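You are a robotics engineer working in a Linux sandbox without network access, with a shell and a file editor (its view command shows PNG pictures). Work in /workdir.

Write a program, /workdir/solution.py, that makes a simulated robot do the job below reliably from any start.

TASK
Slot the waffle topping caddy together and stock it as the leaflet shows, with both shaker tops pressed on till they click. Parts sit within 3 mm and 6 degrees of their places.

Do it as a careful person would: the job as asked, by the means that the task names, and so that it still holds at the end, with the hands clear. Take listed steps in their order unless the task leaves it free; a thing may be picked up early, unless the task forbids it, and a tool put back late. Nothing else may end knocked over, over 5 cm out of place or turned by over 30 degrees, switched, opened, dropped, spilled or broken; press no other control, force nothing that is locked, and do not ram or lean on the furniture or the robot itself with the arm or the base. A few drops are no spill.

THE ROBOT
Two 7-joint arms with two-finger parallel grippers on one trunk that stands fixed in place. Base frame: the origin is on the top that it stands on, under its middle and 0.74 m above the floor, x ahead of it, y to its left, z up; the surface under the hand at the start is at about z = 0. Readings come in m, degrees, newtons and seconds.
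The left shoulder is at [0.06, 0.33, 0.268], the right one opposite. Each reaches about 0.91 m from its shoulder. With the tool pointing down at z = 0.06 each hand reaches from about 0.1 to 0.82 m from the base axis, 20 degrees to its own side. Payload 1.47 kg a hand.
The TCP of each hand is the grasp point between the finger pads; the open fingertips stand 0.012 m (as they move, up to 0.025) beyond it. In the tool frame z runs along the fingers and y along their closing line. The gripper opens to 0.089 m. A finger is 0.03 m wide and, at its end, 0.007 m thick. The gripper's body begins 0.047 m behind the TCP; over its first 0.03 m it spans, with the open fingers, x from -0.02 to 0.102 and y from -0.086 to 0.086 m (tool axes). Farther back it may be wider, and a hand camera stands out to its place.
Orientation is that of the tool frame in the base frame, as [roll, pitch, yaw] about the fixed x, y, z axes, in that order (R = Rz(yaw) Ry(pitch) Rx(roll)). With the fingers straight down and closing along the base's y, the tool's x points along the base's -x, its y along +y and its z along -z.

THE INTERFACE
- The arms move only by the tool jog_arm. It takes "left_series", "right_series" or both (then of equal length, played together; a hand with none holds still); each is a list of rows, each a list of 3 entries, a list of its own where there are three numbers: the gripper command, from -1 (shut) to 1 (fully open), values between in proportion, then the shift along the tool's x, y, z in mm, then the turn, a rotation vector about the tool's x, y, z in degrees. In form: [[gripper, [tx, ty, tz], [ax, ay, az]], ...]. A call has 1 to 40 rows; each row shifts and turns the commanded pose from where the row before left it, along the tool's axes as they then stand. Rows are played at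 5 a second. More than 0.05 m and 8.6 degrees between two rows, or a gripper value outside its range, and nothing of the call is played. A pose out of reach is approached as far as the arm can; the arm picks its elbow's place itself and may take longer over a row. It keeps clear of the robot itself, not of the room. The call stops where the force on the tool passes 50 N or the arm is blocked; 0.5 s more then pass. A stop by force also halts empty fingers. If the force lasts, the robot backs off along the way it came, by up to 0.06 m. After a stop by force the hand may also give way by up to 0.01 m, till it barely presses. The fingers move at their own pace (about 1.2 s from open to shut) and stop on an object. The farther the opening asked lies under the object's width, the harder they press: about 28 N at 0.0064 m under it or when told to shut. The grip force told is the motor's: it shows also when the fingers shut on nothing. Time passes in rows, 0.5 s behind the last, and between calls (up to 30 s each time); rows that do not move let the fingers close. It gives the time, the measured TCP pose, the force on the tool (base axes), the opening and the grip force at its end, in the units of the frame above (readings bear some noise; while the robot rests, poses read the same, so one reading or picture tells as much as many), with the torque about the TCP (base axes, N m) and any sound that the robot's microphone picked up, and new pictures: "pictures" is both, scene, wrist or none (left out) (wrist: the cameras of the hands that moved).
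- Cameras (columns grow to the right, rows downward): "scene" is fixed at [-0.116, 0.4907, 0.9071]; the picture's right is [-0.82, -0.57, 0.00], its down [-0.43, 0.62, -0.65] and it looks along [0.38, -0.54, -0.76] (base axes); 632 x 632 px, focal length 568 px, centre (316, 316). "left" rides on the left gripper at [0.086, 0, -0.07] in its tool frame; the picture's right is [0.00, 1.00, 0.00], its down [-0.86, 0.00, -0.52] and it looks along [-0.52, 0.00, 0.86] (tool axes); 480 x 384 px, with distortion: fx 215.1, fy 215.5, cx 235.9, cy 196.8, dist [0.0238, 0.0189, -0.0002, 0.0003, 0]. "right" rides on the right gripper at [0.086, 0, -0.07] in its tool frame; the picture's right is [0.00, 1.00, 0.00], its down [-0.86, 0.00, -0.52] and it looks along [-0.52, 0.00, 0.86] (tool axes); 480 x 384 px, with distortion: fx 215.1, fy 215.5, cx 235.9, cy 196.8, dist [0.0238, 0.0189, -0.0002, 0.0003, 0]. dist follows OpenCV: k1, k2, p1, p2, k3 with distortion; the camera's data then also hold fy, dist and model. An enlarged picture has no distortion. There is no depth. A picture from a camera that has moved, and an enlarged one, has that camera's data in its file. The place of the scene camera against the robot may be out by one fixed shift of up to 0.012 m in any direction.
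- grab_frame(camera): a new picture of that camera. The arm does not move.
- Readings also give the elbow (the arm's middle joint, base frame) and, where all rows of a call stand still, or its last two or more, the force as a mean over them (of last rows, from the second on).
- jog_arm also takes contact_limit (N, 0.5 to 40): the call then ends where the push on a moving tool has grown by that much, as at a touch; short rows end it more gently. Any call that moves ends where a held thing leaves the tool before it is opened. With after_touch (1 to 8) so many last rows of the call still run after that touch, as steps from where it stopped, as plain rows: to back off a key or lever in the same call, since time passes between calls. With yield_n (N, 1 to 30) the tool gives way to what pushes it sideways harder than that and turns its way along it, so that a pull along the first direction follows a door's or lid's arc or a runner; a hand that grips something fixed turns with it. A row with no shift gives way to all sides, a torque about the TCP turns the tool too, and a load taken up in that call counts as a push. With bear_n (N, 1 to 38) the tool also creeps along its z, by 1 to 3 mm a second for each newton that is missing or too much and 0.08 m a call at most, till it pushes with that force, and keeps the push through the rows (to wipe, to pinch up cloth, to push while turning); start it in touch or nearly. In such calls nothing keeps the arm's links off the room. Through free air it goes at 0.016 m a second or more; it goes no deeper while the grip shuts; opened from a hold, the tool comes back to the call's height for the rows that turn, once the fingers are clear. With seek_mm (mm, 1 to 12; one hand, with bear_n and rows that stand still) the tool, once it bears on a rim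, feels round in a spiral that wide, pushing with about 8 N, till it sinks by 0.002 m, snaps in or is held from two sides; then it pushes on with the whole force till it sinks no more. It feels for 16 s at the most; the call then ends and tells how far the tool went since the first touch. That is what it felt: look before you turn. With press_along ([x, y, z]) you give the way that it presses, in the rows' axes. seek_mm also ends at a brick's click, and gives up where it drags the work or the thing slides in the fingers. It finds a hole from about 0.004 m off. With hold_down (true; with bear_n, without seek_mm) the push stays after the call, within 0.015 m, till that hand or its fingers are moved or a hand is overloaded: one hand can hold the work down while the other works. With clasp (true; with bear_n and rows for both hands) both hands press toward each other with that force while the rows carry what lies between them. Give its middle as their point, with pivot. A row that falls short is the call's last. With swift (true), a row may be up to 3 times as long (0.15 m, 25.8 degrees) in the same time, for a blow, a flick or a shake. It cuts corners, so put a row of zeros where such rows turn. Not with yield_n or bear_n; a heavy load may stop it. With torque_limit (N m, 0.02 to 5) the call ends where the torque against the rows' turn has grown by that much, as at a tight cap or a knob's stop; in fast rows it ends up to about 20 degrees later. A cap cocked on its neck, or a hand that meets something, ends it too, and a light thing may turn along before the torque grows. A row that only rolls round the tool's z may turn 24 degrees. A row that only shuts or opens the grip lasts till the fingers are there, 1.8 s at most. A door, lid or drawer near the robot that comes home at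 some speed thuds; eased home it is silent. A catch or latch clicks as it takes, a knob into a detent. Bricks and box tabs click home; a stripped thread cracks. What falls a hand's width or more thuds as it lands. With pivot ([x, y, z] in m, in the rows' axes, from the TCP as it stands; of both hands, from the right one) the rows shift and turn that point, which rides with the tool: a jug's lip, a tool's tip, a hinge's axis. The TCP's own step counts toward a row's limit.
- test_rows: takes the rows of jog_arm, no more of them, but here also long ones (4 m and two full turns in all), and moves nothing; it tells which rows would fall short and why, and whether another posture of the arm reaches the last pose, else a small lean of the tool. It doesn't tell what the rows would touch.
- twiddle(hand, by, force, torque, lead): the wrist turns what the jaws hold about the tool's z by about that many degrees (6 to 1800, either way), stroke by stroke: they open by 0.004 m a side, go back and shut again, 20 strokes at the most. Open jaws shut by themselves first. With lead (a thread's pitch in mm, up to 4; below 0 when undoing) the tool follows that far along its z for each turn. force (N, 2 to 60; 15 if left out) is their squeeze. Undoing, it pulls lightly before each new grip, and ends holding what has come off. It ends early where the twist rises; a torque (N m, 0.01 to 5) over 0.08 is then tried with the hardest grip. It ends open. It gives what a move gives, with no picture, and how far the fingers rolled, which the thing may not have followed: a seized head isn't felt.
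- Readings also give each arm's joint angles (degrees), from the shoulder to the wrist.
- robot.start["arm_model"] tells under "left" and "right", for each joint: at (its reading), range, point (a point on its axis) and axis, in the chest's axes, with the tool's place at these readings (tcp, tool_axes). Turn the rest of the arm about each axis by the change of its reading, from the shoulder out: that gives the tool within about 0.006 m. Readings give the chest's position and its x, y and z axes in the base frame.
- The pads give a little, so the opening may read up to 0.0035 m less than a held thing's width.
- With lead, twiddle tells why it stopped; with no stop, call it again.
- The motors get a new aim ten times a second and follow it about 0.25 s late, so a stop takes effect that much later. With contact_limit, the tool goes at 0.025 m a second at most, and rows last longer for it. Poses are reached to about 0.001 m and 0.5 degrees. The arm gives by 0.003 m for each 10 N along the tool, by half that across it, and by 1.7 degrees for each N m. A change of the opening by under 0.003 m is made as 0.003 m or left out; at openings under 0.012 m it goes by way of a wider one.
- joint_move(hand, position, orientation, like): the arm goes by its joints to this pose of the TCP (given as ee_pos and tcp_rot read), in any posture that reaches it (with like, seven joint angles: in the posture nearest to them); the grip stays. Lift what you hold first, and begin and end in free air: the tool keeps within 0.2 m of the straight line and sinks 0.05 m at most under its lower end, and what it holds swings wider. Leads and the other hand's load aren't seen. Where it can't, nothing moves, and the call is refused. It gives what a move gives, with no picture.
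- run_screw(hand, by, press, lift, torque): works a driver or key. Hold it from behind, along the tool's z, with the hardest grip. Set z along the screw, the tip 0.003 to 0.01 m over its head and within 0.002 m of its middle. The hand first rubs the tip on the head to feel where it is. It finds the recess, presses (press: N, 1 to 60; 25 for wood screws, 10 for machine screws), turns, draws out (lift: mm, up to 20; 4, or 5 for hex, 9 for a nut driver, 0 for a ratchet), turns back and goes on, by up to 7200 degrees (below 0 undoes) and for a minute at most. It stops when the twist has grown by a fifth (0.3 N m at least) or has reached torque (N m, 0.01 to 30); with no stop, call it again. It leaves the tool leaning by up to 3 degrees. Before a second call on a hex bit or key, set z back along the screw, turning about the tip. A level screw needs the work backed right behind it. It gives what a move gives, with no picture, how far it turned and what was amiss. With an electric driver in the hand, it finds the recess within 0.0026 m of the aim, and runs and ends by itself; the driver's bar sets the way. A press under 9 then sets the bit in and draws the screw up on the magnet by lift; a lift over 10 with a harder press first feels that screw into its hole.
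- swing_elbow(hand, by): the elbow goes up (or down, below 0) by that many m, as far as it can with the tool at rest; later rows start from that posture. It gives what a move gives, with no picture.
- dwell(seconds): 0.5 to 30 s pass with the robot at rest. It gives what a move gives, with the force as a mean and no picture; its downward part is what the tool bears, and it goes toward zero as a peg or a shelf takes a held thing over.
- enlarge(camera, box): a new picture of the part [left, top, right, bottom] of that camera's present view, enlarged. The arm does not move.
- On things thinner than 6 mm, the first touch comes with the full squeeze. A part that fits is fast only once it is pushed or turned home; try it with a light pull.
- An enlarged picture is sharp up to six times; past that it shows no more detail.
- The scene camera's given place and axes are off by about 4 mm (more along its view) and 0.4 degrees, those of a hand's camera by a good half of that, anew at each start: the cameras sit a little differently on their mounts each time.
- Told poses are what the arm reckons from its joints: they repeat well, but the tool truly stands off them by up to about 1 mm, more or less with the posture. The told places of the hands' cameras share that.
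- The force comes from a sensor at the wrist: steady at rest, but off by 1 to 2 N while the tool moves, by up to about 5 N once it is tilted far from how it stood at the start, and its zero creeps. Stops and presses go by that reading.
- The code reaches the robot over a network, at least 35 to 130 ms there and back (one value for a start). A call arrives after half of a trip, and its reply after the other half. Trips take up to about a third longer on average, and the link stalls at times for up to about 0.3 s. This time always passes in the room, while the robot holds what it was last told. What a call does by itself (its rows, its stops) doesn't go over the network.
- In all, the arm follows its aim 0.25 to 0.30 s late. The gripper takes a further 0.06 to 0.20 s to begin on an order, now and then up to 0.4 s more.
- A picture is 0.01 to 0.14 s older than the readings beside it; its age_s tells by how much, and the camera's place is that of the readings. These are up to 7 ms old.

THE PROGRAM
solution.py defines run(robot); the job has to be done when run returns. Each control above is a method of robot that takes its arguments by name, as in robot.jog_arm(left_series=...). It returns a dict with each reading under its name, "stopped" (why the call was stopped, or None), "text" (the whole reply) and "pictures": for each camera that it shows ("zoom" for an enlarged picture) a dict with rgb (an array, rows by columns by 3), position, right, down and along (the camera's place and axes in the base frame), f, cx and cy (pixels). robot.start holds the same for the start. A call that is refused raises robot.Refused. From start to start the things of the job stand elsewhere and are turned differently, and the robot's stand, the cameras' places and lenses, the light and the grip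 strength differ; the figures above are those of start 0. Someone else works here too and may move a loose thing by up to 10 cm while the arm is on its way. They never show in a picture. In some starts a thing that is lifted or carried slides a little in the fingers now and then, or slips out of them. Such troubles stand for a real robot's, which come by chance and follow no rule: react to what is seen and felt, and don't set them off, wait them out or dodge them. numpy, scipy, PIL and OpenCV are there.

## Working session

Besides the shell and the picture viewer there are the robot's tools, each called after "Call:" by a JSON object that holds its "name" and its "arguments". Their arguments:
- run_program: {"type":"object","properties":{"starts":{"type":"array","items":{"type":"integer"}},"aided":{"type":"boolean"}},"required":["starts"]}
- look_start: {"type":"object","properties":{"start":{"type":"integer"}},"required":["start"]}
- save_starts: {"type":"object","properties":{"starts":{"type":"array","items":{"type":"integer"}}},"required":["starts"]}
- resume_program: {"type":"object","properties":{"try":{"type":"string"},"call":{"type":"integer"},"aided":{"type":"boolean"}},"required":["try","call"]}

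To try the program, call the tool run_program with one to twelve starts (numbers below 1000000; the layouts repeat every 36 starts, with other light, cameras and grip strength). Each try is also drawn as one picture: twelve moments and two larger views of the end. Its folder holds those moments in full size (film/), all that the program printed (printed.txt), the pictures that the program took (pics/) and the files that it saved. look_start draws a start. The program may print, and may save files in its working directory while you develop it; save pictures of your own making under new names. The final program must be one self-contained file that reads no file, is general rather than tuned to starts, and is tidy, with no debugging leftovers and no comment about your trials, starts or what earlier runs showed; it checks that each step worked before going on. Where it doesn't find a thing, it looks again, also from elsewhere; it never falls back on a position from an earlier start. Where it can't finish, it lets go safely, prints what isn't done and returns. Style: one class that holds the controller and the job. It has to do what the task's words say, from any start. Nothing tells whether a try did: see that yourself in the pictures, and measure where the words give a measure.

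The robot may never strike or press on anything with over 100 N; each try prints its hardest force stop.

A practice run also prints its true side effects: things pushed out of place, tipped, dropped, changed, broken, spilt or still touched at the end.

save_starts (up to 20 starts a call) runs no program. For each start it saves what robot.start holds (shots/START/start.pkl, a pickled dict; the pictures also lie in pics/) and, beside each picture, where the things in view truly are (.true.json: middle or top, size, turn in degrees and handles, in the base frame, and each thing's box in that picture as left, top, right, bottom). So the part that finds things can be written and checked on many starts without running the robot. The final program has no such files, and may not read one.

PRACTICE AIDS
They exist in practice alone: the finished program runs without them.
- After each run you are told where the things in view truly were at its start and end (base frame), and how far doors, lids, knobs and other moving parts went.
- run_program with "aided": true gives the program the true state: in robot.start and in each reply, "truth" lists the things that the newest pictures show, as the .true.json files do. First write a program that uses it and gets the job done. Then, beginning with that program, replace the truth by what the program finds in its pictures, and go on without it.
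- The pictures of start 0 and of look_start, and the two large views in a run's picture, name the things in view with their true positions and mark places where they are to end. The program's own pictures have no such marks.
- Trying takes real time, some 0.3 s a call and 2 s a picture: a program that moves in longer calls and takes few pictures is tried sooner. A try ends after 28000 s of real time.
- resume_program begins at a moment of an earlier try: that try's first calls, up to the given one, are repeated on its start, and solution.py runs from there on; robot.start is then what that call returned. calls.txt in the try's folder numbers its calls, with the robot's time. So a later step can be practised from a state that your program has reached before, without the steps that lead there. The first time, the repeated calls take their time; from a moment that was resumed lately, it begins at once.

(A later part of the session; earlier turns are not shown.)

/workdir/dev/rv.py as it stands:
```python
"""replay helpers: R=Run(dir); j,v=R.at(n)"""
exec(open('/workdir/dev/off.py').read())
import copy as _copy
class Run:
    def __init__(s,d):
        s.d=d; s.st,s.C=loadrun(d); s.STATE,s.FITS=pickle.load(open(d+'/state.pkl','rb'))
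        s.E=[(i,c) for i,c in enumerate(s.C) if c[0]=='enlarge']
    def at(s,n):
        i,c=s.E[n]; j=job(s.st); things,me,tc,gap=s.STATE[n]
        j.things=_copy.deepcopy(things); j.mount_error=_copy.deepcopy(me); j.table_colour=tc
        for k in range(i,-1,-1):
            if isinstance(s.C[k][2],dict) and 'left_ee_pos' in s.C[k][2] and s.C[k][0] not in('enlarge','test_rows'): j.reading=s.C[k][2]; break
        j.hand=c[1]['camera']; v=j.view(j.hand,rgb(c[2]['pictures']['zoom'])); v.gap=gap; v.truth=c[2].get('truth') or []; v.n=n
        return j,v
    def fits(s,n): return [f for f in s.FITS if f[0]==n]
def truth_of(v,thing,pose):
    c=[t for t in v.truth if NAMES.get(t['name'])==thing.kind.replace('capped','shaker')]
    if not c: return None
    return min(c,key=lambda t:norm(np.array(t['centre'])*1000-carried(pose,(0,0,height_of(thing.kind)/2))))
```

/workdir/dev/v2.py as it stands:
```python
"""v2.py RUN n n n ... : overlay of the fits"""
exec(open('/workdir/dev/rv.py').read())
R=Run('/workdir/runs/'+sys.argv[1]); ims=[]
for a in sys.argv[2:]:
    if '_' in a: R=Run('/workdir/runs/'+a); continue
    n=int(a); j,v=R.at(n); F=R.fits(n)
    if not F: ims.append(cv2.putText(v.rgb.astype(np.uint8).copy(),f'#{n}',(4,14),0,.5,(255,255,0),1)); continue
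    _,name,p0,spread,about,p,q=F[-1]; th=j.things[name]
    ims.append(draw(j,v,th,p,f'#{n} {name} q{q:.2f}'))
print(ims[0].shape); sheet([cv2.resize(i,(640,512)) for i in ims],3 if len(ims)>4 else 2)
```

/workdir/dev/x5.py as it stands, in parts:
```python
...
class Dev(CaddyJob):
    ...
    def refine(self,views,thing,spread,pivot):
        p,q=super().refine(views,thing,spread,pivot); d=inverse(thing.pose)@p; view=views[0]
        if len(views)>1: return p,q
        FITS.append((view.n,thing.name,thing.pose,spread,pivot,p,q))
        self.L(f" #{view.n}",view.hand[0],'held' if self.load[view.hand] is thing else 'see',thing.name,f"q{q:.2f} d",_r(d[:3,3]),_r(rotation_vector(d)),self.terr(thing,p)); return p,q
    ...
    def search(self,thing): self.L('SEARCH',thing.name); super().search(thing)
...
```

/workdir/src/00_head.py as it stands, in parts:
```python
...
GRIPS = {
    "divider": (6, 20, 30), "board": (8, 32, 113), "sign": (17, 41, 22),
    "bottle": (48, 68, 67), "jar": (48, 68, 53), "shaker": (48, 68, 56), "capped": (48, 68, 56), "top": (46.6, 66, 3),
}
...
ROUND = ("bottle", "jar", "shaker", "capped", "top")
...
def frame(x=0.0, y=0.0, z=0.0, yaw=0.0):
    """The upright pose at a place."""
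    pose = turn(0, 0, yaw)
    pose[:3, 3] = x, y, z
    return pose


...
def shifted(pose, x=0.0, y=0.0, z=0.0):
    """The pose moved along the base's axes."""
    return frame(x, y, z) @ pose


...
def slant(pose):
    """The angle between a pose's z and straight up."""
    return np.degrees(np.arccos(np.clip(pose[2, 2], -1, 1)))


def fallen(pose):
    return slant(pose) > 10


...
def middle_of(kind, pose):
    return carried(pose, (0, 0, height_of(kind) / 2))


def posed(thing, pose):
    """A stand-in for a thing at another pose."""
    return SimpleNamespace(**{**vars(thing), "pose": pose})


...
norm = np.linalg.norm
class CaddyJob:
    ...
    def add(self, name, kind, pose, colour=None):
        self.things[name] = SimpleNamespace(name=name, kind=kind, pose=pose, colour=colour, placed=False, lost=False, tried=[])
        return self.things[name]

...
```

```bash
cd /workdir && python dev/sm.py 030 | grep -v SEARCH | sed -E 's/\[[0-9]+, [0-9]+, [0-9]+, [0-9]+, ([0-9]+)\]/#\1/; s/couldn.t be brought.*/again/' | awk '{k=$2 $3 $4 $5 $6; if (c[k]++<5 || $1=="==") print; if ($1=="==") delete c}'
```

```text
== 030_start72 done 13 taps 0 2213 s ['3746']
   221 TROUBLE DROPPED first divider tip=True
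   250 EXAMINE first divider #58 7 0.62 slant 0 [320.0, 208.0, 22.0] err [1.4, 0.1, 1.0] -0.0
   691 TROUBLE DROPPED cinnamon shaker tip=True
   724 EXAMINE cinnamon shaker #128 8 0.37 slant 0 [329.0, -190.0, 43.0] err [0.3, 0.4, -0.4]
   946 TROUBLE DROPPED sign tip=False
   972 EXAMINE sign #167 7 0.16 slant 2 [272.0, 11.0, 117.0] err [0.9, 0.9, -0.1] -0.1
   988 EXAMINE sign #172 1 0.17 slant 0 [272.0, 11.0, 161.0] err [0.5, 0.1, -44.1] -0.4
   1014 EXAMINE sign #182 7 0.16 slant 7 [273.0, 10.0, 117.0] err [1.5, 2.1, -0.4] -0.7
   1030 EXAMINE sign #187 1 0.15 slant 0 [272.0, 11.0, 161.0] err [0.4, 0.4, -44.4] -0.2
   1088 EXAMINE sign #204 7 0.15 slant 0 [271.0, 11.0, 117.0] err [0.4, -0.1, -0.5] -0.2
   1104 EXAMINE sign #209 1 0.15 slant 0 [272.0, 11.0, 161.0] err [0.6, 0.1, -44.3] -0.3
   1120 TROUBLE the sign has moved
   1148 EXAMINE sign #221 8 0.18 slant 1 [271.0, 12.0, 116.0] err [-1.0, 0.0, 1.2] -0.6
   1180 EXAMINE sign #231 7 0.18 slant 0 [271.0, 12.0, 116.0] err [-0.6, 0.0, 0.6] -0.6
   1197 EXAMINE sign #236 1 0.15 slant 0 [271.0, 9.0, 160.0] err [1.8, 0.2, -43.1] -0.4
   1255 EXAMINE sign #253 7 0.16 slant 0 [271.0, 11.0, 117.0] err [0.3, 0.2, -0.4] -0.5
   1270 EXAMINE sign #258 1 0.18 slant 0 [272.0, 11.0, 162.0] err [0.7, -0.0, -44.8] -0.2
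   1298 TROUBLE the left hand missed the sign
   1331 EXAMINE sign #271 8 0.15 slant 0 [273.0, 12.0, 115.0] err [0.0, -0.8, 1.8] -0.1 TILT 4
   1364 EXAMINE sign #281 8 0.15 slant 4 [272.0, 12.0, 115.0] err [-0.5, 0.4, 1.7] -0.2 TILT 4
   1424 EXAMINE sign #298 8 0.18 slant 5 [275.0, 10.0, 117.0] err [1.6, 2.9, 0.5] -0.3 TILT 4
   1451 TROUBLE the right hand missed the sign
   1480 EXAMINE sign #311 8 0.14 slant 3 [272.0, 12.0, 117.0] err [-0.2, 0.5, 0.1] 0.1 TILT 4
   1512 EXAMINE sign #321 8 0.14 slant 0 [273.0, 11.0, 117.0] err [0.6, 1.2, 0.3] 0.1 TILT 4
   1576 EXAMINE sign #338 6 0.14 slant 2 [274.0, 11.0, 117.0] err [0.8, 2.0, 0.2] 0.1 TILT 4
   1602 TROUBLE the right hand missed the sign
   1628 EXAMINE sign #351 8 0.13 slant 0 [272.0, 12.0, 117.0] err [1.2, 0.9, -0.1] 0.2 TILT 3
   1661 EXAMINE sign #361 6 0.14 slant 0 [273.0, 12.0, 117.0] err [1.1, 1.2, -0.4] 0.1 TILT 3
   1724 EXAMINE sign #378 6 0.15 slant 0 [272.0, 11.0, 117.0] err [0.9, 1.3, 0.0] 0.1 TILT 3
   1756 TROUBLE the left hand missed the sign
   1785 EXAMINE sign #391 8 0.26 slant 0 [272.0, 12.0, 116.0] err [0.1, -0.8, 1.2] -0.1 TILT 3
   1818 EXAMINE sign #401 8 0.27 slant 3 [271.0, 12.0, 116.0] err [0.1, 0.1, 1.1] -0.2 TILT 3
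   1844 TROUBLE the left hand missed the sign
   1876 EXAMINE sign #414 8 0.24 slant 0 [274.0, 11.0, 115.0] err [0.4, -1.5, 1.6] -0.3 TILT 5
   1908 EXAMINE sign #424 8 0.26 slant 0 [274.0, 11.0, 115.0] err [0.1, -1.3, 1.7] 0.0 TILT 5
   1975 EXAMINE sign #441 8 0.18 slant 0 [274.0, 11.0, 115.0] err [1.0, 1.0, 2.0] -0.0 TILT 5
   2003 TROUBLE the right hand missed the sign
   2030 EXAMINE sign #454 8 0.13 slant 3 [274.0, 10.0, 117.0] err [0.5, 2.5, 0.1] 0.4 TILT 2
   2059 EXAMINE sign #464 8 0.16 slant 4 [274.0, 10.0, 117.0] err [0.7, 2.5, -0.2] 0.1 TILT 2
   2123 EXAMINE sign #481 6 0.14 slant 0 [273.0, 11.0, 117.0] err [0.3, 0.8, 0.4] 0.2 TILT 2
   2157 TROUBLE the left hand missed the sign
   2186 EXAMINE sign #494 8 0.26 slant 3 [272.0, 12.0, 115.0] err [-0.4, 0.3, 1.6] -0.1 TILT 4
   2213 TROUBLE the left hand missed the sign
   PRINT Stopped, as all attempts with the sign failed. Not done: sign.
== 030_start73 done 9 taps 0 1135 s ['2023']
   111 CAL left False [0.0, 0.0, 0.0] [0.0, 0.0, 0.0]
   111 FREE first shaker top
   175 TROUBLE DROPPED first divider tip=True
   203 EXAMINE first divider #50 7 0.70 slant 0 [176.0, -167.0, 22.0] err [0.8, 1.1, 0.5] 0.1
   514 TROUBLE DROPPED sprinkles jar tip=True
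   540 EXAMINE sprinkles jar #105 8 0.46 slant 0 [334.0, -776.0, 45.0] err [-0.2, -0.7, -0.6]
   735 TROUBLE DROPPED first shaker top tip=False
   772 EXAMINE first shaker top #146 1 0.57 slant 180 [320.0, -164.0, 8.0] err [0.6, 0.4, 1.1] TILT 180
   775 FREE first shaker top
   807 TROUBLE the first shaker top again
   810 FREE first shaker top
   821 TROUBLE the first shaker top has moved
   854 EXAMINE first shaker top #166 1 0.60 slant 180 [371.0, -517.0, 8.0] err [0.9, -0.7, 1.1] TILT 180
   854 FREE first shaker top
   887 TROUBLE the first shaker top again
   890 FREE first shaker top
   902 TROUBLE the first shaker top has moved
   936 EXAMINE first shaker top #184 1 0.58 slant 180 [404.0, -517.0, 8.0] err [0.8, -0.5, 1.2] TILT 180
   973 TROUBLE the first shaker top again
   1018 EXAMINE first shaker top #202 1 0.61 slant 180 [329.0, -523.0, 8.0] err [0.2, -0.2, 1.1] TILT 180
   1102 EXAMINE first shaker top #220 1 0.55 slant 180 [263.0, -546.0, 7.0] err [0.9, -0.5, 1.5] TILT 180
   PRINT Stopped, as all attempts with the first shaker top failed. Not done: first shaker top, second shaker top, sign.
== 030_start75 done 11 taps 3 1316 s ['2382']
   342 TROUBLE DROPPED board tip=False
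   370 EXAMINE board #76 6 0.53 slant 90 [253.0, 157.0, 55.0] err [0.3, -1.0, 0.9] 0.0 TILT 90
   388 FREE board
   430 TROUBLE the board again
   746 TROUBLE DROPPED cinnamon shaker tip=True
   774 EXAMINE cinnamon shaker #136 8 0.27 slant 0 [180.0, -131.0, 44.0] err [-0.9, -1.0, -0.9]
   931 TROUBLE DROPPED second shaker top tip=True
   963 EXAMINE second shaker top #170 1 0.52 slant 180 [229.0, -115.0, 7.0] err [1.1, -0.7, 1.7] TILT 180
   963 FREE second shaker top
   998 TROUBLE the second shaker top again
   1001 FREE second shaker top
   1010 TROUBLE the second shaker top has moved
   1037 FREE second shaker top
   1045 TROUBLE the second shaker top has moved
   1077 EXAMINE second shaker top #200 1 0.56 slant 180 [473.0, 95.0, 7.0] err [1.3, -0.8, 1.6] TILT 180
   1080 FREE second shaker top
   1121 TROUBLE the second shaker top again
   1124 FREE second shaker top
   1146 FREE-DRAG second shaker top [30.0, -52.0]
   1146 TROUBLE the second shaker top again
   1182 EXAMINE second shaker top #217 1 0.37 slant 180 [263.0, -64.0, 8.0] err [0.2, 0.6, 1.3] TILT 180
   1264 EXAMINE second shaker top #234 1 0.39 slant 180 [320.0, -170.0, 7.0] err [1.7, -1.1, 1.6] TILT 180
   PRINT Stopped, as all attempts with the second shaker top failed. Not done: second shaker top, sign.
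== 030_start76 done 9 taps 3 1563 s ['2734']
   210 TROUBLE DROPPED first divider tip=True
   241 EXAMINE first divider #58 7 0.61 slant 0 [297.0, 212.0, 22.0] err [-0.5, 0.6, 0.8] 0.2
   438 TROUBLE the blueberry jar sits askew in the left hand
   476 TROUBLE the blueberry jar has moved
   510 EXAMINE blueberry jar [97, 98, 99, 100] 5 0.35 slant 90 [135.0, 106.0, 24.0] err [0.7, 0.2, 0.0] TILT 90
   531 FREE blueberry jar
   538 TROUBLE the blueberry jar has moved
   566 EXAMINE blueberry jar [115, 116, 117, 118] 3 0.36 slant 90 [108.0, 155.0, 24.0] err [0.4, -0.3, 0.3] TILT 90
   570 FREE blueberry jar
   607 TROUBLE the blueberry jar again
   744 TROUBLE DROPPED caramel bottle tip=True
   775 EXAMINE caramel bottle #151 8 0.22 slant 0 [379.0, -323.0, 66.0] err [0.8, 1.1, -1.0]
   809 EXAMINE caramel bottle #161 8 0.21 slant 0 [378.0, -323.0, 66.0] err [0.1, 1.2, -0.7]
   869 EXAMINE caramel bottle #178 7 0.23 slant 0 [379.0, -324.0, 66.0] err [1.0, 1.2, -0.8]
   885 EXAMINE caramel bottle #183 1 0.09 slant 180 [380.0, -323.0, 22.0] err [1.3, 0.9, 42.8]
   949 TROUBLE the sprinkles jar slipped out of the right hand
   981 EXAMINE sprinkles jar #203 7 0.31 slant 0 [251.0, -227.0, 46.0] err [1.3, 1.1, -1.7]
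   1174 TROUBLE DROPPED first shaker top tip=True
   1206 EXAMINE first shaker top #242 2 0.35 slant 180 [319.0, -227.0, 6.0] err [1.4, 0.4, 3.4] TILT 180
   1210 FREE first shaker top
   1246 TROUBLE the first shaker top again
   1249 FREE first shaker top
   1258 TROUBLE the first shaker top has moved
   1288 EXAMINE first shaker top #260 2 0.36 slant 180 [346.0, -387.0, 8.0] err [1.2, 0.4, 1.2] TILT 180
   1288 FREE first shaker top
   1323 TROUBLE the first shaker top again
   1326 FREE first shaker top
   1337 TROUBLE the first shaker top has moved
   1368 EXAMINE first shaker top #276 1 0.34 slant 180 [351.0, -386.0, 8.0] err [-0.5, 1.1, 1.1] TILT 180
   1368 FREE first shaker top
   1403 TROUBLE the first shaker top again
   1448 EXAMINE first shaker top #293 1 0.38 slant 180 [372.0, -387.0, 6.0] err [1.4, 0.5, 3.1] TILT 180
   1527 EXAMINE first shaker top #309 1 0.33 slant 180 [362.0, -395.0, 8.0] err [0.2, 0.5, 1.0] TILT 180
   PRINT Stopped, as all attempts with the first shaker top failed. Not done: first shaker top, second shaker top, sign.
== 030_start77 done 2 taps 1 1000 s ['1736']
   308 TROUBLE DROPPED board tip=False
   332 EXAMINE board #72 6 0.55 slant 116 [190.0, -102.0, 31.0] err [0.0, -0.9, -0.2] 0.3 TILT 115
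   362 FREE board
   382 FREE-DRAG board [42.0, -42.0]
   382 TROUBLE the board again
   414 EXAMINE board #87 7 0.57 slant 115 [225.0, -132.0, 31.0] err [0.8, -0.1, 0.5] 0.4 TILT 115
   454 FREE board
   488 FREE-DRAG board [16.0, -58.0]
   488 TROUBLE the board again
   520 EXAMINE board #108 6 0.54 slant 115 [237.0, -147.0, 30.0] err [1.1, -0.2, 0.7] 0.3 TILT 115
   542 FREE board
   559 FREE-DRAG board [30.0, -52.0]
   559 TROUBLE the board again
   590 EXAMINE board #123 7 0.57 slant 115 [257.0, -166.0, 30.0] err [0.4, 0.0, 0.9] 0.4 TILT 115
   632 FREE board
   649 FREE-DRAG board [-26.0, -15.0]
   649 TROUBLE the board again
   678 EXAMINE board #145 7 0.54 slant 115 [257.0, -166.0, 30.0] err [0.2, -0.2, 0.9] 0.3 TILT 115
   701 FREE board
   720 FREE-DRAG board [-26.0, -15.0]
   720 TROUBLE the board again
   750 EXAMINE board #160 7 0.56 slant 115 [256.0, -166.0, 30.0] err [0.4, 0.2, 1.0] 0.3 TILT 115
   791 FREE-DRAG board [-42.0, 42.0]
   822 EXAMINE board #175 6 0.56 slant 115 [253.0, -164.0, 29.0] err [0.0, -0.4, 0.7] 0.3 TILT 114
   860 FREE-DRAG board [-42.0, 42.0]
   891 EXAMINE board #190 6 0.57 slant 114 [252.0, -164.0, 29.0] err [0.0, -0.1, 0.8] 0.2 TILT 114
   930 FREE-DRAG board [-30.0, 0.0]
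   961 EXAMINE board #205 7 0.56 slant 114 [252.0, -164.0, 29.0] err [0.8, 0.0, 0.7] 0.3 TILT 114
   1000 FREE-DRAG board [-30.0, 0.0]
   PRINT Stopped, as all attempts with the board failed. Not done: board, blueberry jar, strawberry bottle, caramel bottle, sprinkles
== 030_start78 done 14 taps 1 1066 s ['1915']
   131 CAL left False [0.0, 0.0, 0.0] [0.0, 0.0, 0.0]
   131 FREE first shaker top
   179 FREE second shaker top
   311 TROUBLE DROPPED second divider tip=True
   344 EXAMINE second divider #62 6 0.76 slant 90 [320.0, -391.0, 51.0] err [-0.6, 1.0, -0.4] -0.0 TILT 90
   354 FREE second divider
   395 TROUBLE the second divider again
   650 TROUBLE DROPPED sprinkles jar tip=False
   678 EXAMINE sprinkles jar #112 8 0.48 slant 0 [486.0, -566.0, 45.0] err [-0.7, 0.5, -1.0]
   987 TROUBLE DROPPED sign tip=True
   1017 EXAMINE sign #165 7 0.40 slant 0 [571.0, -246.0, 21.0] err [-1.0, 0.1, 0.8] -0.2
   cros 0.4,-0.2 z8 | cros 0.5,-0.9 z8 | hand 0.9,-1.1 z8 | topp 1.0,-0.1 z128 | suga -0.1,-1.2 z8 | cinn 0.6,0.5 z8 | stra 0.4,-0.6 z8 | cara -0.1,-0.8 z8 | spri 0.2,-0.8 z8 | blue 0.7,-0.2 z8 | shak -0.1,-1.2 z83 | shak 0.6,0.5 z83
```

```bash
cd /workdir && awk '$1>=405 && $1<=480' runs/030_start76/log.txt | grep -v "^PRINT" | cut -c1-190; python dev/v2.py 030_start76 87 88 89 90 91 94
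```

```text
405   lower 12 3 free foot 46.4
408   lower 33.4 8 free foot 12.4
410   lower 8.4 5 STOP after 4.6 foot 7.9
410   MISS board [-0.0, 0.4, -0.1] [-0.3, 0.0, -0.0]
413  #85 l see base q0.83 d [0.0, -0.2, 0.0] [0.0, 0.0, -0.0] err [0.6, 1.0, -0.0] -0.6
413  #86 l see board q0.80 d [-0.0, 0.6, 0.0] [0.0, 0.0, -0.2] err [-0.5, 0.3, 0.0] -0.9
413 DONE board
422 CHOOSE blueberry jar ('left', 2.9, 345, 'grasp', 0, [332.0, 23.0]) [491.0, 70.0]
422  #87 l see blueberry jar q0.47 d [4.6, 1.9, 0.0] [0.0, 0.0, 0.0] err [-0.6, 0.3, 0.5]
424  #88 l see blueberry jar q0.47 d [0.0, -0.0, 0.0] [0.0, 0.0, 0.0] err [-0.5, 0.3, 0.5]
431  #89 l held blueberry jar q0.56 d [-0.5, -0.2, 0.9] [0.0, 1.2, 0.0] err [-0.2, 0.4, -0.3]
432   LOW True [12, 12, 12, 12, 24, 56, 72, 78, 78, 78, 78, 66]
438  #90 l held blueberry jar q0.21 d [-2.4, -0.0, -0.4] [0.0, -0.8, 0.0] err [-14.1, 6.5, -22.2] TILT 15
438  #90 l held blueberry jar q0.22 d [-10.1, -0.0, -13.8] [-0.0, 9.4, -0.0] err [-14.1, 6.5, -8.2] TILT 15
438 TROUBLE RuntimeError: the blueberry jar sits askew in the left hand
438   LOW True [78, 78, 78, 78, 78, 72, 56, 24, 12, 12, 12, 12, 12, 12, 12, 12, 12, 12, 12, 12, 24, 40, 40, 40, 72, 72, 72, 40, 12, 12, 14]
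455   lower 30 4 STOP after 23.1 foot -9.2
476 CHOOSE blueberry jar ('right', 3.7, 90, 'grasp', 0, [332.0, 23.0]) [150.0, 80.0]
476  #91 r see blueberry jar q0.12 d [-9.6, -8.0, 0.0] [0.0, 0.0, 0.0] err [-8.5, 21.4, -19.4] TILT 90
476 TROUBLE RuntimeError: the blueberry jar has moved
479 SEARCH blueberry jar
(384, 480, 3)
```

View /workdir/tmp/a.png

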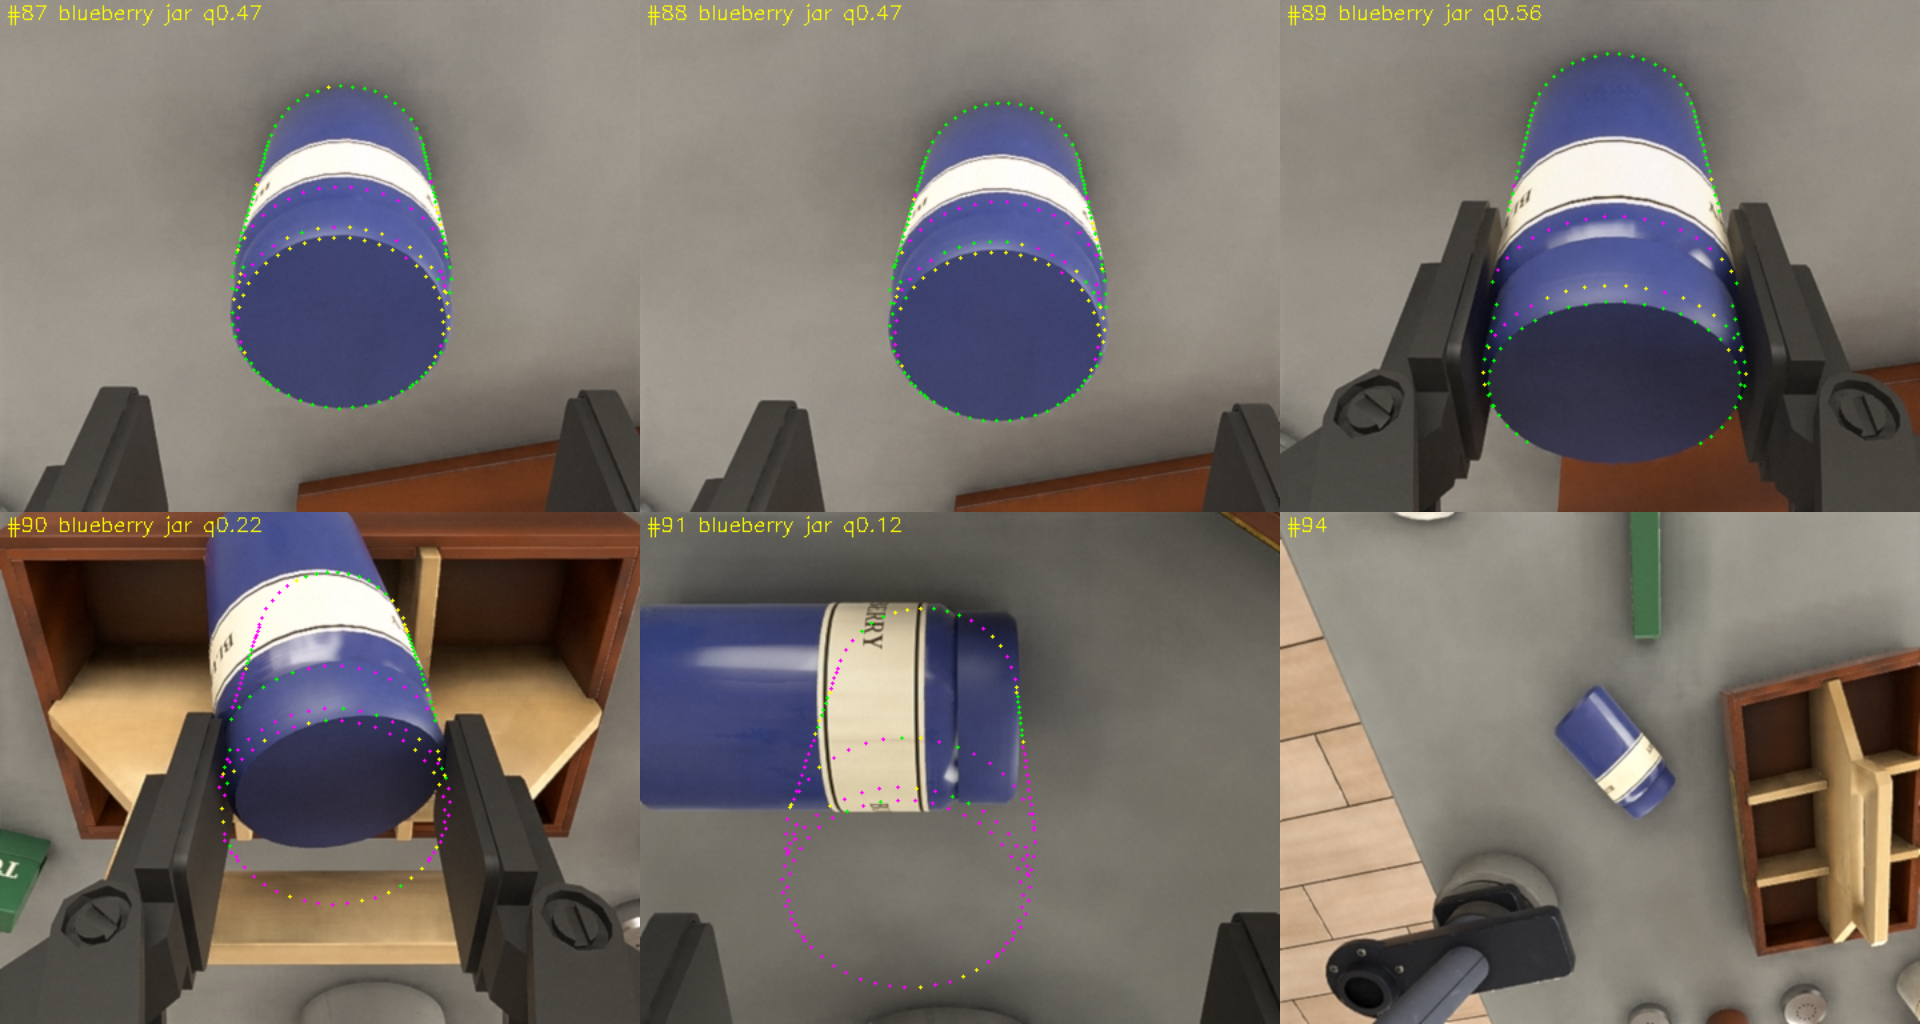

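```bash
cd /workdir && awk '$1>=772 && $1<=903' runs/030_start73/log.txt | grep -v "^PRINT" | cut -c1-170;  awk '$1>=963 && $1<=1047' runs/030_start75/log.txt | grep -v "^PRINT" | cut -c1-170; python dev/v2.py 030_start73 149 150 151 030_start75 173 174 185
```

```text
772 EXAMINE first shaker top [142, 143, 144, 145, 146] 1 0.57 slant 180 [320.0, -164.0, 8.0] err [0.6, 0.4, 1.1] TILT 180
775  #147 r see base q0.75 d [-0.2, 0.4, 0.0] [0.0, 0.0, -0.1] err [0.4, 0.0, 0.0] -0.1
775 FREE first shaker top
781 CHOOSE first shaker top ('right', 8.7, 315, 'grasp', 18, [322.0, -520.0]) [320.0, -164.0]
781  #148 r see first shaker top q0.58 d [-0.1, 0.5, 0.0] [0.0, -0.0, 0.4] err [0.6, 0.5, 0.4] TILT 180
783  #149 r see first shaker top q0.57 d [0.2, -0.1, 0.0] [0.0, -0.0, 0.5] err [0.4, 0.4, 0.4] TILT 180
791  #150 r held first shaker top q0.62 d [4.3, -0.2, 2.8] [0.0, 0.1, 0.0] err [-3.7, -0.2, 4.4] TILT 180
804   move {'contact_limit': 4} [] [1.7, 2.4, -0.5] 50.7 stopped in row 10 (right hand): the arm was blocked (forearm on something outside); the commanded pose is now 
804   lower 30 4 STOP after -8.7 foot 46.0
807 TROUBLE RuntimeError: the first shaker top couldn't be brought to its place in one go
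810 FREE first shaker top
821 CHOOSE first shaker top ('right', 8.7, 0, 'grasp', 13, [330.0, -520.0]) [322.0, -520.0]
821  #151 r see first shaker top q0.07 d [0.0, 2.7, 0.2] [-0.1, 0.0, 0.0] err [-42.1, 0.2, -3.5] TILT 180
821 TROUBLE RuntimeError: the first shaker top has moved
824 SEARCH first shaker top
839  #157 r see first shaker top q0.00 d [15.9, 0.8, 0.0] [0.0, 0.0, 0.0] err [18.5, 0.3, 0.5] TILT 180
840  #158 r see first shaker top q0.00 d [0.0, 0.0, 0.0] [0.0, 0.0, 0.0] err [158.2, -146.3, 2.7] TILT 180
842  #159 r see first shaker top q0.00 d [0.0, 0.0, 0.0] [0.0, 0.0, 0.0] err [-60.4, -8.2, 0.2] TILT 180
843  #160 r see first shaker top q0.00 d [0.0, 0.0, 0.0] [0.0, 0.0, 0.0] err [67.2, -178.7, 0.1] TILT 180
845  #161 r see first shaker top q0.14 d [0.0, 11.8, 14.3] [-2.5, 0.0, 0.0] err [-26.3, 7.7, -14.2] TILT 180
854 EXAMINE first shaker top [162, 163, 164, 165, 166] 1 0.60 slant 180 [371.0, -517.0, 8.0] err [0.9, -0.7, 1.1] TILT 180
854 FREE first shaker top
862 CHOOSE first shaker top ('right', 9.7, 0, 'grasp', 18, [362.0, -520.0]) [371.0, -517.0]
862  #167 r see first shaker top q0.56 d [1.1, 0.1, -0.0] [-0.0, 0.0, -0.3] err [0.2, -0.3, 0.5] TILT 180
864  #168 r see first shaker top q0.55 d [-0.2, 0.0, -0.0] [-0.0, 0.0, -0.4] err [0.4, -0.3, 0.4] TILT 180
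871  #169 r held first shaker top q0.67 d [3.2, -0.1, 1.8] [0.0, 1.0, -0.0] err [-2.8, -0.9, 3.1] TILT 180
884   move {'contact_limit': 4} [] [1.7, 2.5, -0.3] 35.8 stopped in row 12 (right hand): the arm was blocked (forearm on something outside); the commanded pose is now 
884   lower 30 4 STOP after 5.2 foot 32.1
887 TROUBLE RuntimeError: the first shaker top couldn't be brought to its place in one go
890 FREE first shaker top
902 CHOOSE first shaker top ('right', 8.7, 0, 'grasp', 13, [350.0, -520.0]) [362.0, -520.0]
902  #170 r see first shaker top q0.06 d [-0.0, 4.0, -6.6] [-0.3, 0.0, 0.0] err [-42.0, -0.7, -3.4] TILT 180
902 TROUBLE RuntimeError: the first shaker top has moved
963 EXAMINE second shaker top [166, 167, 168, 169, 170] 1 0.52 slant 180 [229.0, -115.0, 7.0] err [1.1, -0.7, 1.7] TILT 180
963 FREE second shaker top
972 CHOOSE second shaker top ('left', 9.0, 15, 'grasp', 18, [446.0, 127.0]) [229.0, -115.0]
972  #171 l see second shaker top q0.50 d [1.1, -0.0, 0.0] [0.0, -0.0, 0.1] err [0.4, 0.1, 0.4] TILT 180
974  #172 l see second shaker top q0.50 d [0.1, -0.0, 0.0] [-0.0, 0.0, -0.3] err [0.3, 0.2, 0.4] TILT 180
982  #173 l held second shaker top q0.66 d [3.3, -0.0, 2.4] [0.0, 0.7, -0.0] err [-2.8, 0.5, 3.8] TILT 180
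994   lower 30 4 STOP after 10.1 foot 27.0
998 TROUBLE RuntimeError: the second shaker top couldn't be brought to its place in one go
1001 FREE second shaker top
1010 CHOOSE second shaker top ('left', 12.1, 15, 'grasp', 13, [450.0, 220.0]) [446.0, 127.0]
1010  #174 l see second shaker top q0.12 d [0.0, 2.9, -7.9] [0.7, 0.0, -0.0] err [-42.1, 0.4, -4.4] TILT 180
1010 TROUBLE RuntimeError: the second shaker top has moved
1013 SEARCH second shaker top
1028  #180 l see second shaker top q0.00 d [-17.6, -14.1, 0.0] [0.0, 0.0, 0.0] err [-7.2, 11.6, 0.6] TILT 180
1030  #181 l see second shaker top q0.00 d [0.0, 0.0, 0.0] [0.0, 0.0, 0.0] err [70.4, -161.7, 83.1]
1031  #182 l see second shaker top q0.00 d [-20.4, -1.2, 0.0] [0.0, 0.0, 0.0] err [19.6, -174.6, 82.9]
1033  #183 l see second shaker top q0.00 d [27.4, -6.3, 0.0] [0.0, 0.0, 0.0] err [214.3, -59.3, 101.1] TILT 180
1035  #184 l see second shaker top q0.21 d [0.0, -2.6, 8.8] [-0.8, 0.0, 0.0] err [-24.6, -4.2, -14.2] TILT 180
1037  #185 l see base q0.83 d [-0.0, 1.7, 0.0] [0.0, 0.0, 0.3] err [1.1, -0.4, 0.0] 0.2
1037 FREE second shaker top
1045 CHOOSE second shaker top ('left', 15.2, 15, 'grasp', 13, [450.0, 220.0]) [448.0, 118.0]
1045  #186 l see second shaker top q0.11 d [0.0, -2.1, -4.9] [1.0, 0.0, -0.0] err [-31.5, 7.3, -8.8] TILT 180
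1045 TROUBLE RuntimeError: the second shaker top has moved
(384, 480, 3)
```

View /workdir/tmp/a.png

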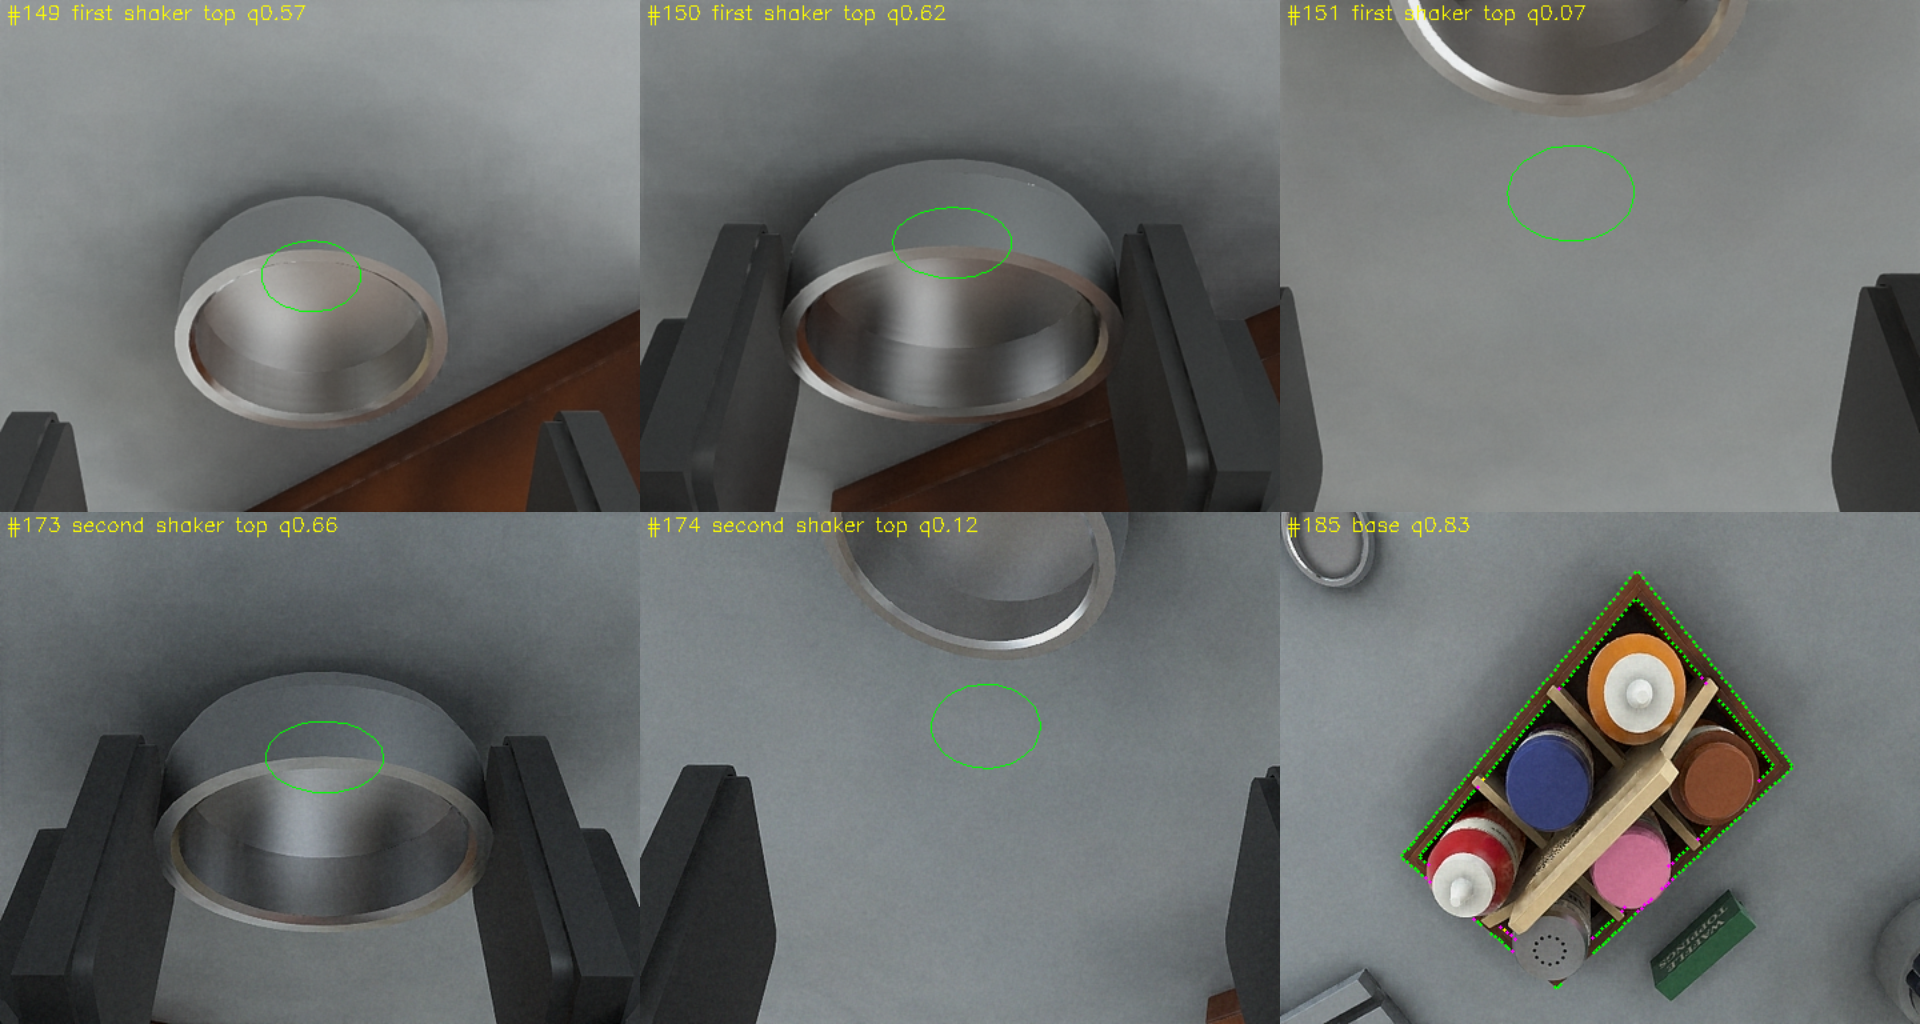

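```bash
cd /workdir
cat > dev/t19.py <<'E'
exec(open('/workdir/dev/rv.py').read())
import re,time
out=[]
for d in sorted(glob.glob('/workdir/runs/023*')+glob.glob('/workdir/runs/030*')):
    try: R=Run(d)
    except Exception as e: continue
    seen=set()
    for l in open(d+'/log.txt'):
        m=re.search(r'#(\d+) . held (.*) q\d',l)
        if not m or int(m[1]) in seen: continue
        n=int(m[1]); seen.add(n); j,v=R.at(n); th=j.things[m[2]]
        if fallen(th.pose): continue
        t=truth_of(v,th,th.pose); row=[]
        for sag,slide,pitch in ((0,6,2),(0,12,12),(16,10,16)):
            t0=time.time(); g=posed(th,shifted(th.pose,z=-sag))
            p,q=j.refine([v],g,(slide,1,slide+2,0,pitch,.5*(th.kind not in ROUND)),th.pose@frame(z=GRIPS[th.kind][2]))
            e=middle_of(th.kind,p)-np.array(t['centre'])*1000 if t else np.zeros(3)
            row.append((q,norm(e),slant(p),time.time()-t0))
        out.append((d[-7:],n,th.kind,t and t['tilt'],t and (np.array(t['centre'])*1000-middle_of(th.kind,th.pose))[2],np.array(row)))
pickle.dump(out,open('/workdir/tmp/t19.pkl','wb'))
for k in GRIPS:
    A=np.array([o[-1] for o in out if o[2]==k])
    if len(A): print(k,len(A),'q0 pct',np.percentile(A[:,0,0],[2,10,50]),'ratio max',np.sort((A[:,1:,0].max(1)/(A[:,0,0]+1e-6)))[-4:],'t',A[:,:,3].mean(0))
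for o in out:
    A=o[-1]
    if A[1:,0].max()>1.1*A[0,0] or A[0,1]>4 or abs(o[4] or 0)>6: print(o[:4],round(o[4] or 0,1),A[:,:3].round(2).tolist())
E
timeout 570 python dev/t19.py
```

```text
divider 48 q0 pct [0.8  0.84 0.91] ratio max [1.   1.   1.01 1.02] t [0.03 0.04 0.04]
board 15 q0 pct [0.57 0.79 0.89] ratio max [1.   1.   1.01 1.03] t [0.03 0.07 0.07]
sign 10 q0 pct [0.53 0.57 0.7 ] ratio max [1.01 1.02 1.03 1.29] t [0.03 0.08 0.07]
bottle 67 q0 pct [0.42 0.48 0.55] ratio max [1.01 1.03 1.03 1.28] t [0.03 0.06 0.06]
jar 69 q0 pct [0.45 0.5  0.55] ratio max [1.01 1.01 1.02 1.59] t [0.03 0.05 0.06]
shaker 62 q0 pct [0.52 0.55 0.6 ] ratio max [1.01 1.01 1.01 1.01] t [0.03 0.05 0.06]
capped 3 q0 pct [1. 1. 1.] ratio max [1. 1. 1.] t [0.02 0.05 0.09]
top 58 q0 pct [0.12 1.   1.  ] ratio max [1. 1. 1. 1.] t [0.02 0.04 0.05]
('start56', 154, 'sign', 1) -6.2 [[0.68, 1.01, 0.72], [0.68, 1.02, 0.73], [0.7, 1.7, 0.4]]
('start58', 88, 'bottle', 0) 0.3 [[0.54, 4.19, 0.37], [0.56, 4.51, 0.48], [0.45, 13.91, 2.65]]
('start59', 163, 'sign', 0) 0.1 [[0.53, 1.56, 0.38], [0.68, 4.7, 4.74], [0.67, 3.4, 4.63]]
('start76', 90, 'jar', 15) -22.4 [[0.21, 27.05, 1.84], [0.22, 17.53, 8.37], [0.33, 14.81, 14.13]]
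('start76', 133, 'bottle', 1) -12.3 [[0.33, 4.62, 0.58], [0.32, 3.85, 5.32], [0.42, 10.68, 4.75]]
('start76', 135, 'bottle', 2) -6.2 [[0.42, 4.04, 1.76], [0.43, 6.37, 4.94], [0.42, 11.69, 5.22]]
('start78', 88, 'bottle', 0) 0.0 [[0.61, 4.43, 0.23], [0.59, 4.27, 0.3], [0.49, 13.06, 3.18]]
```

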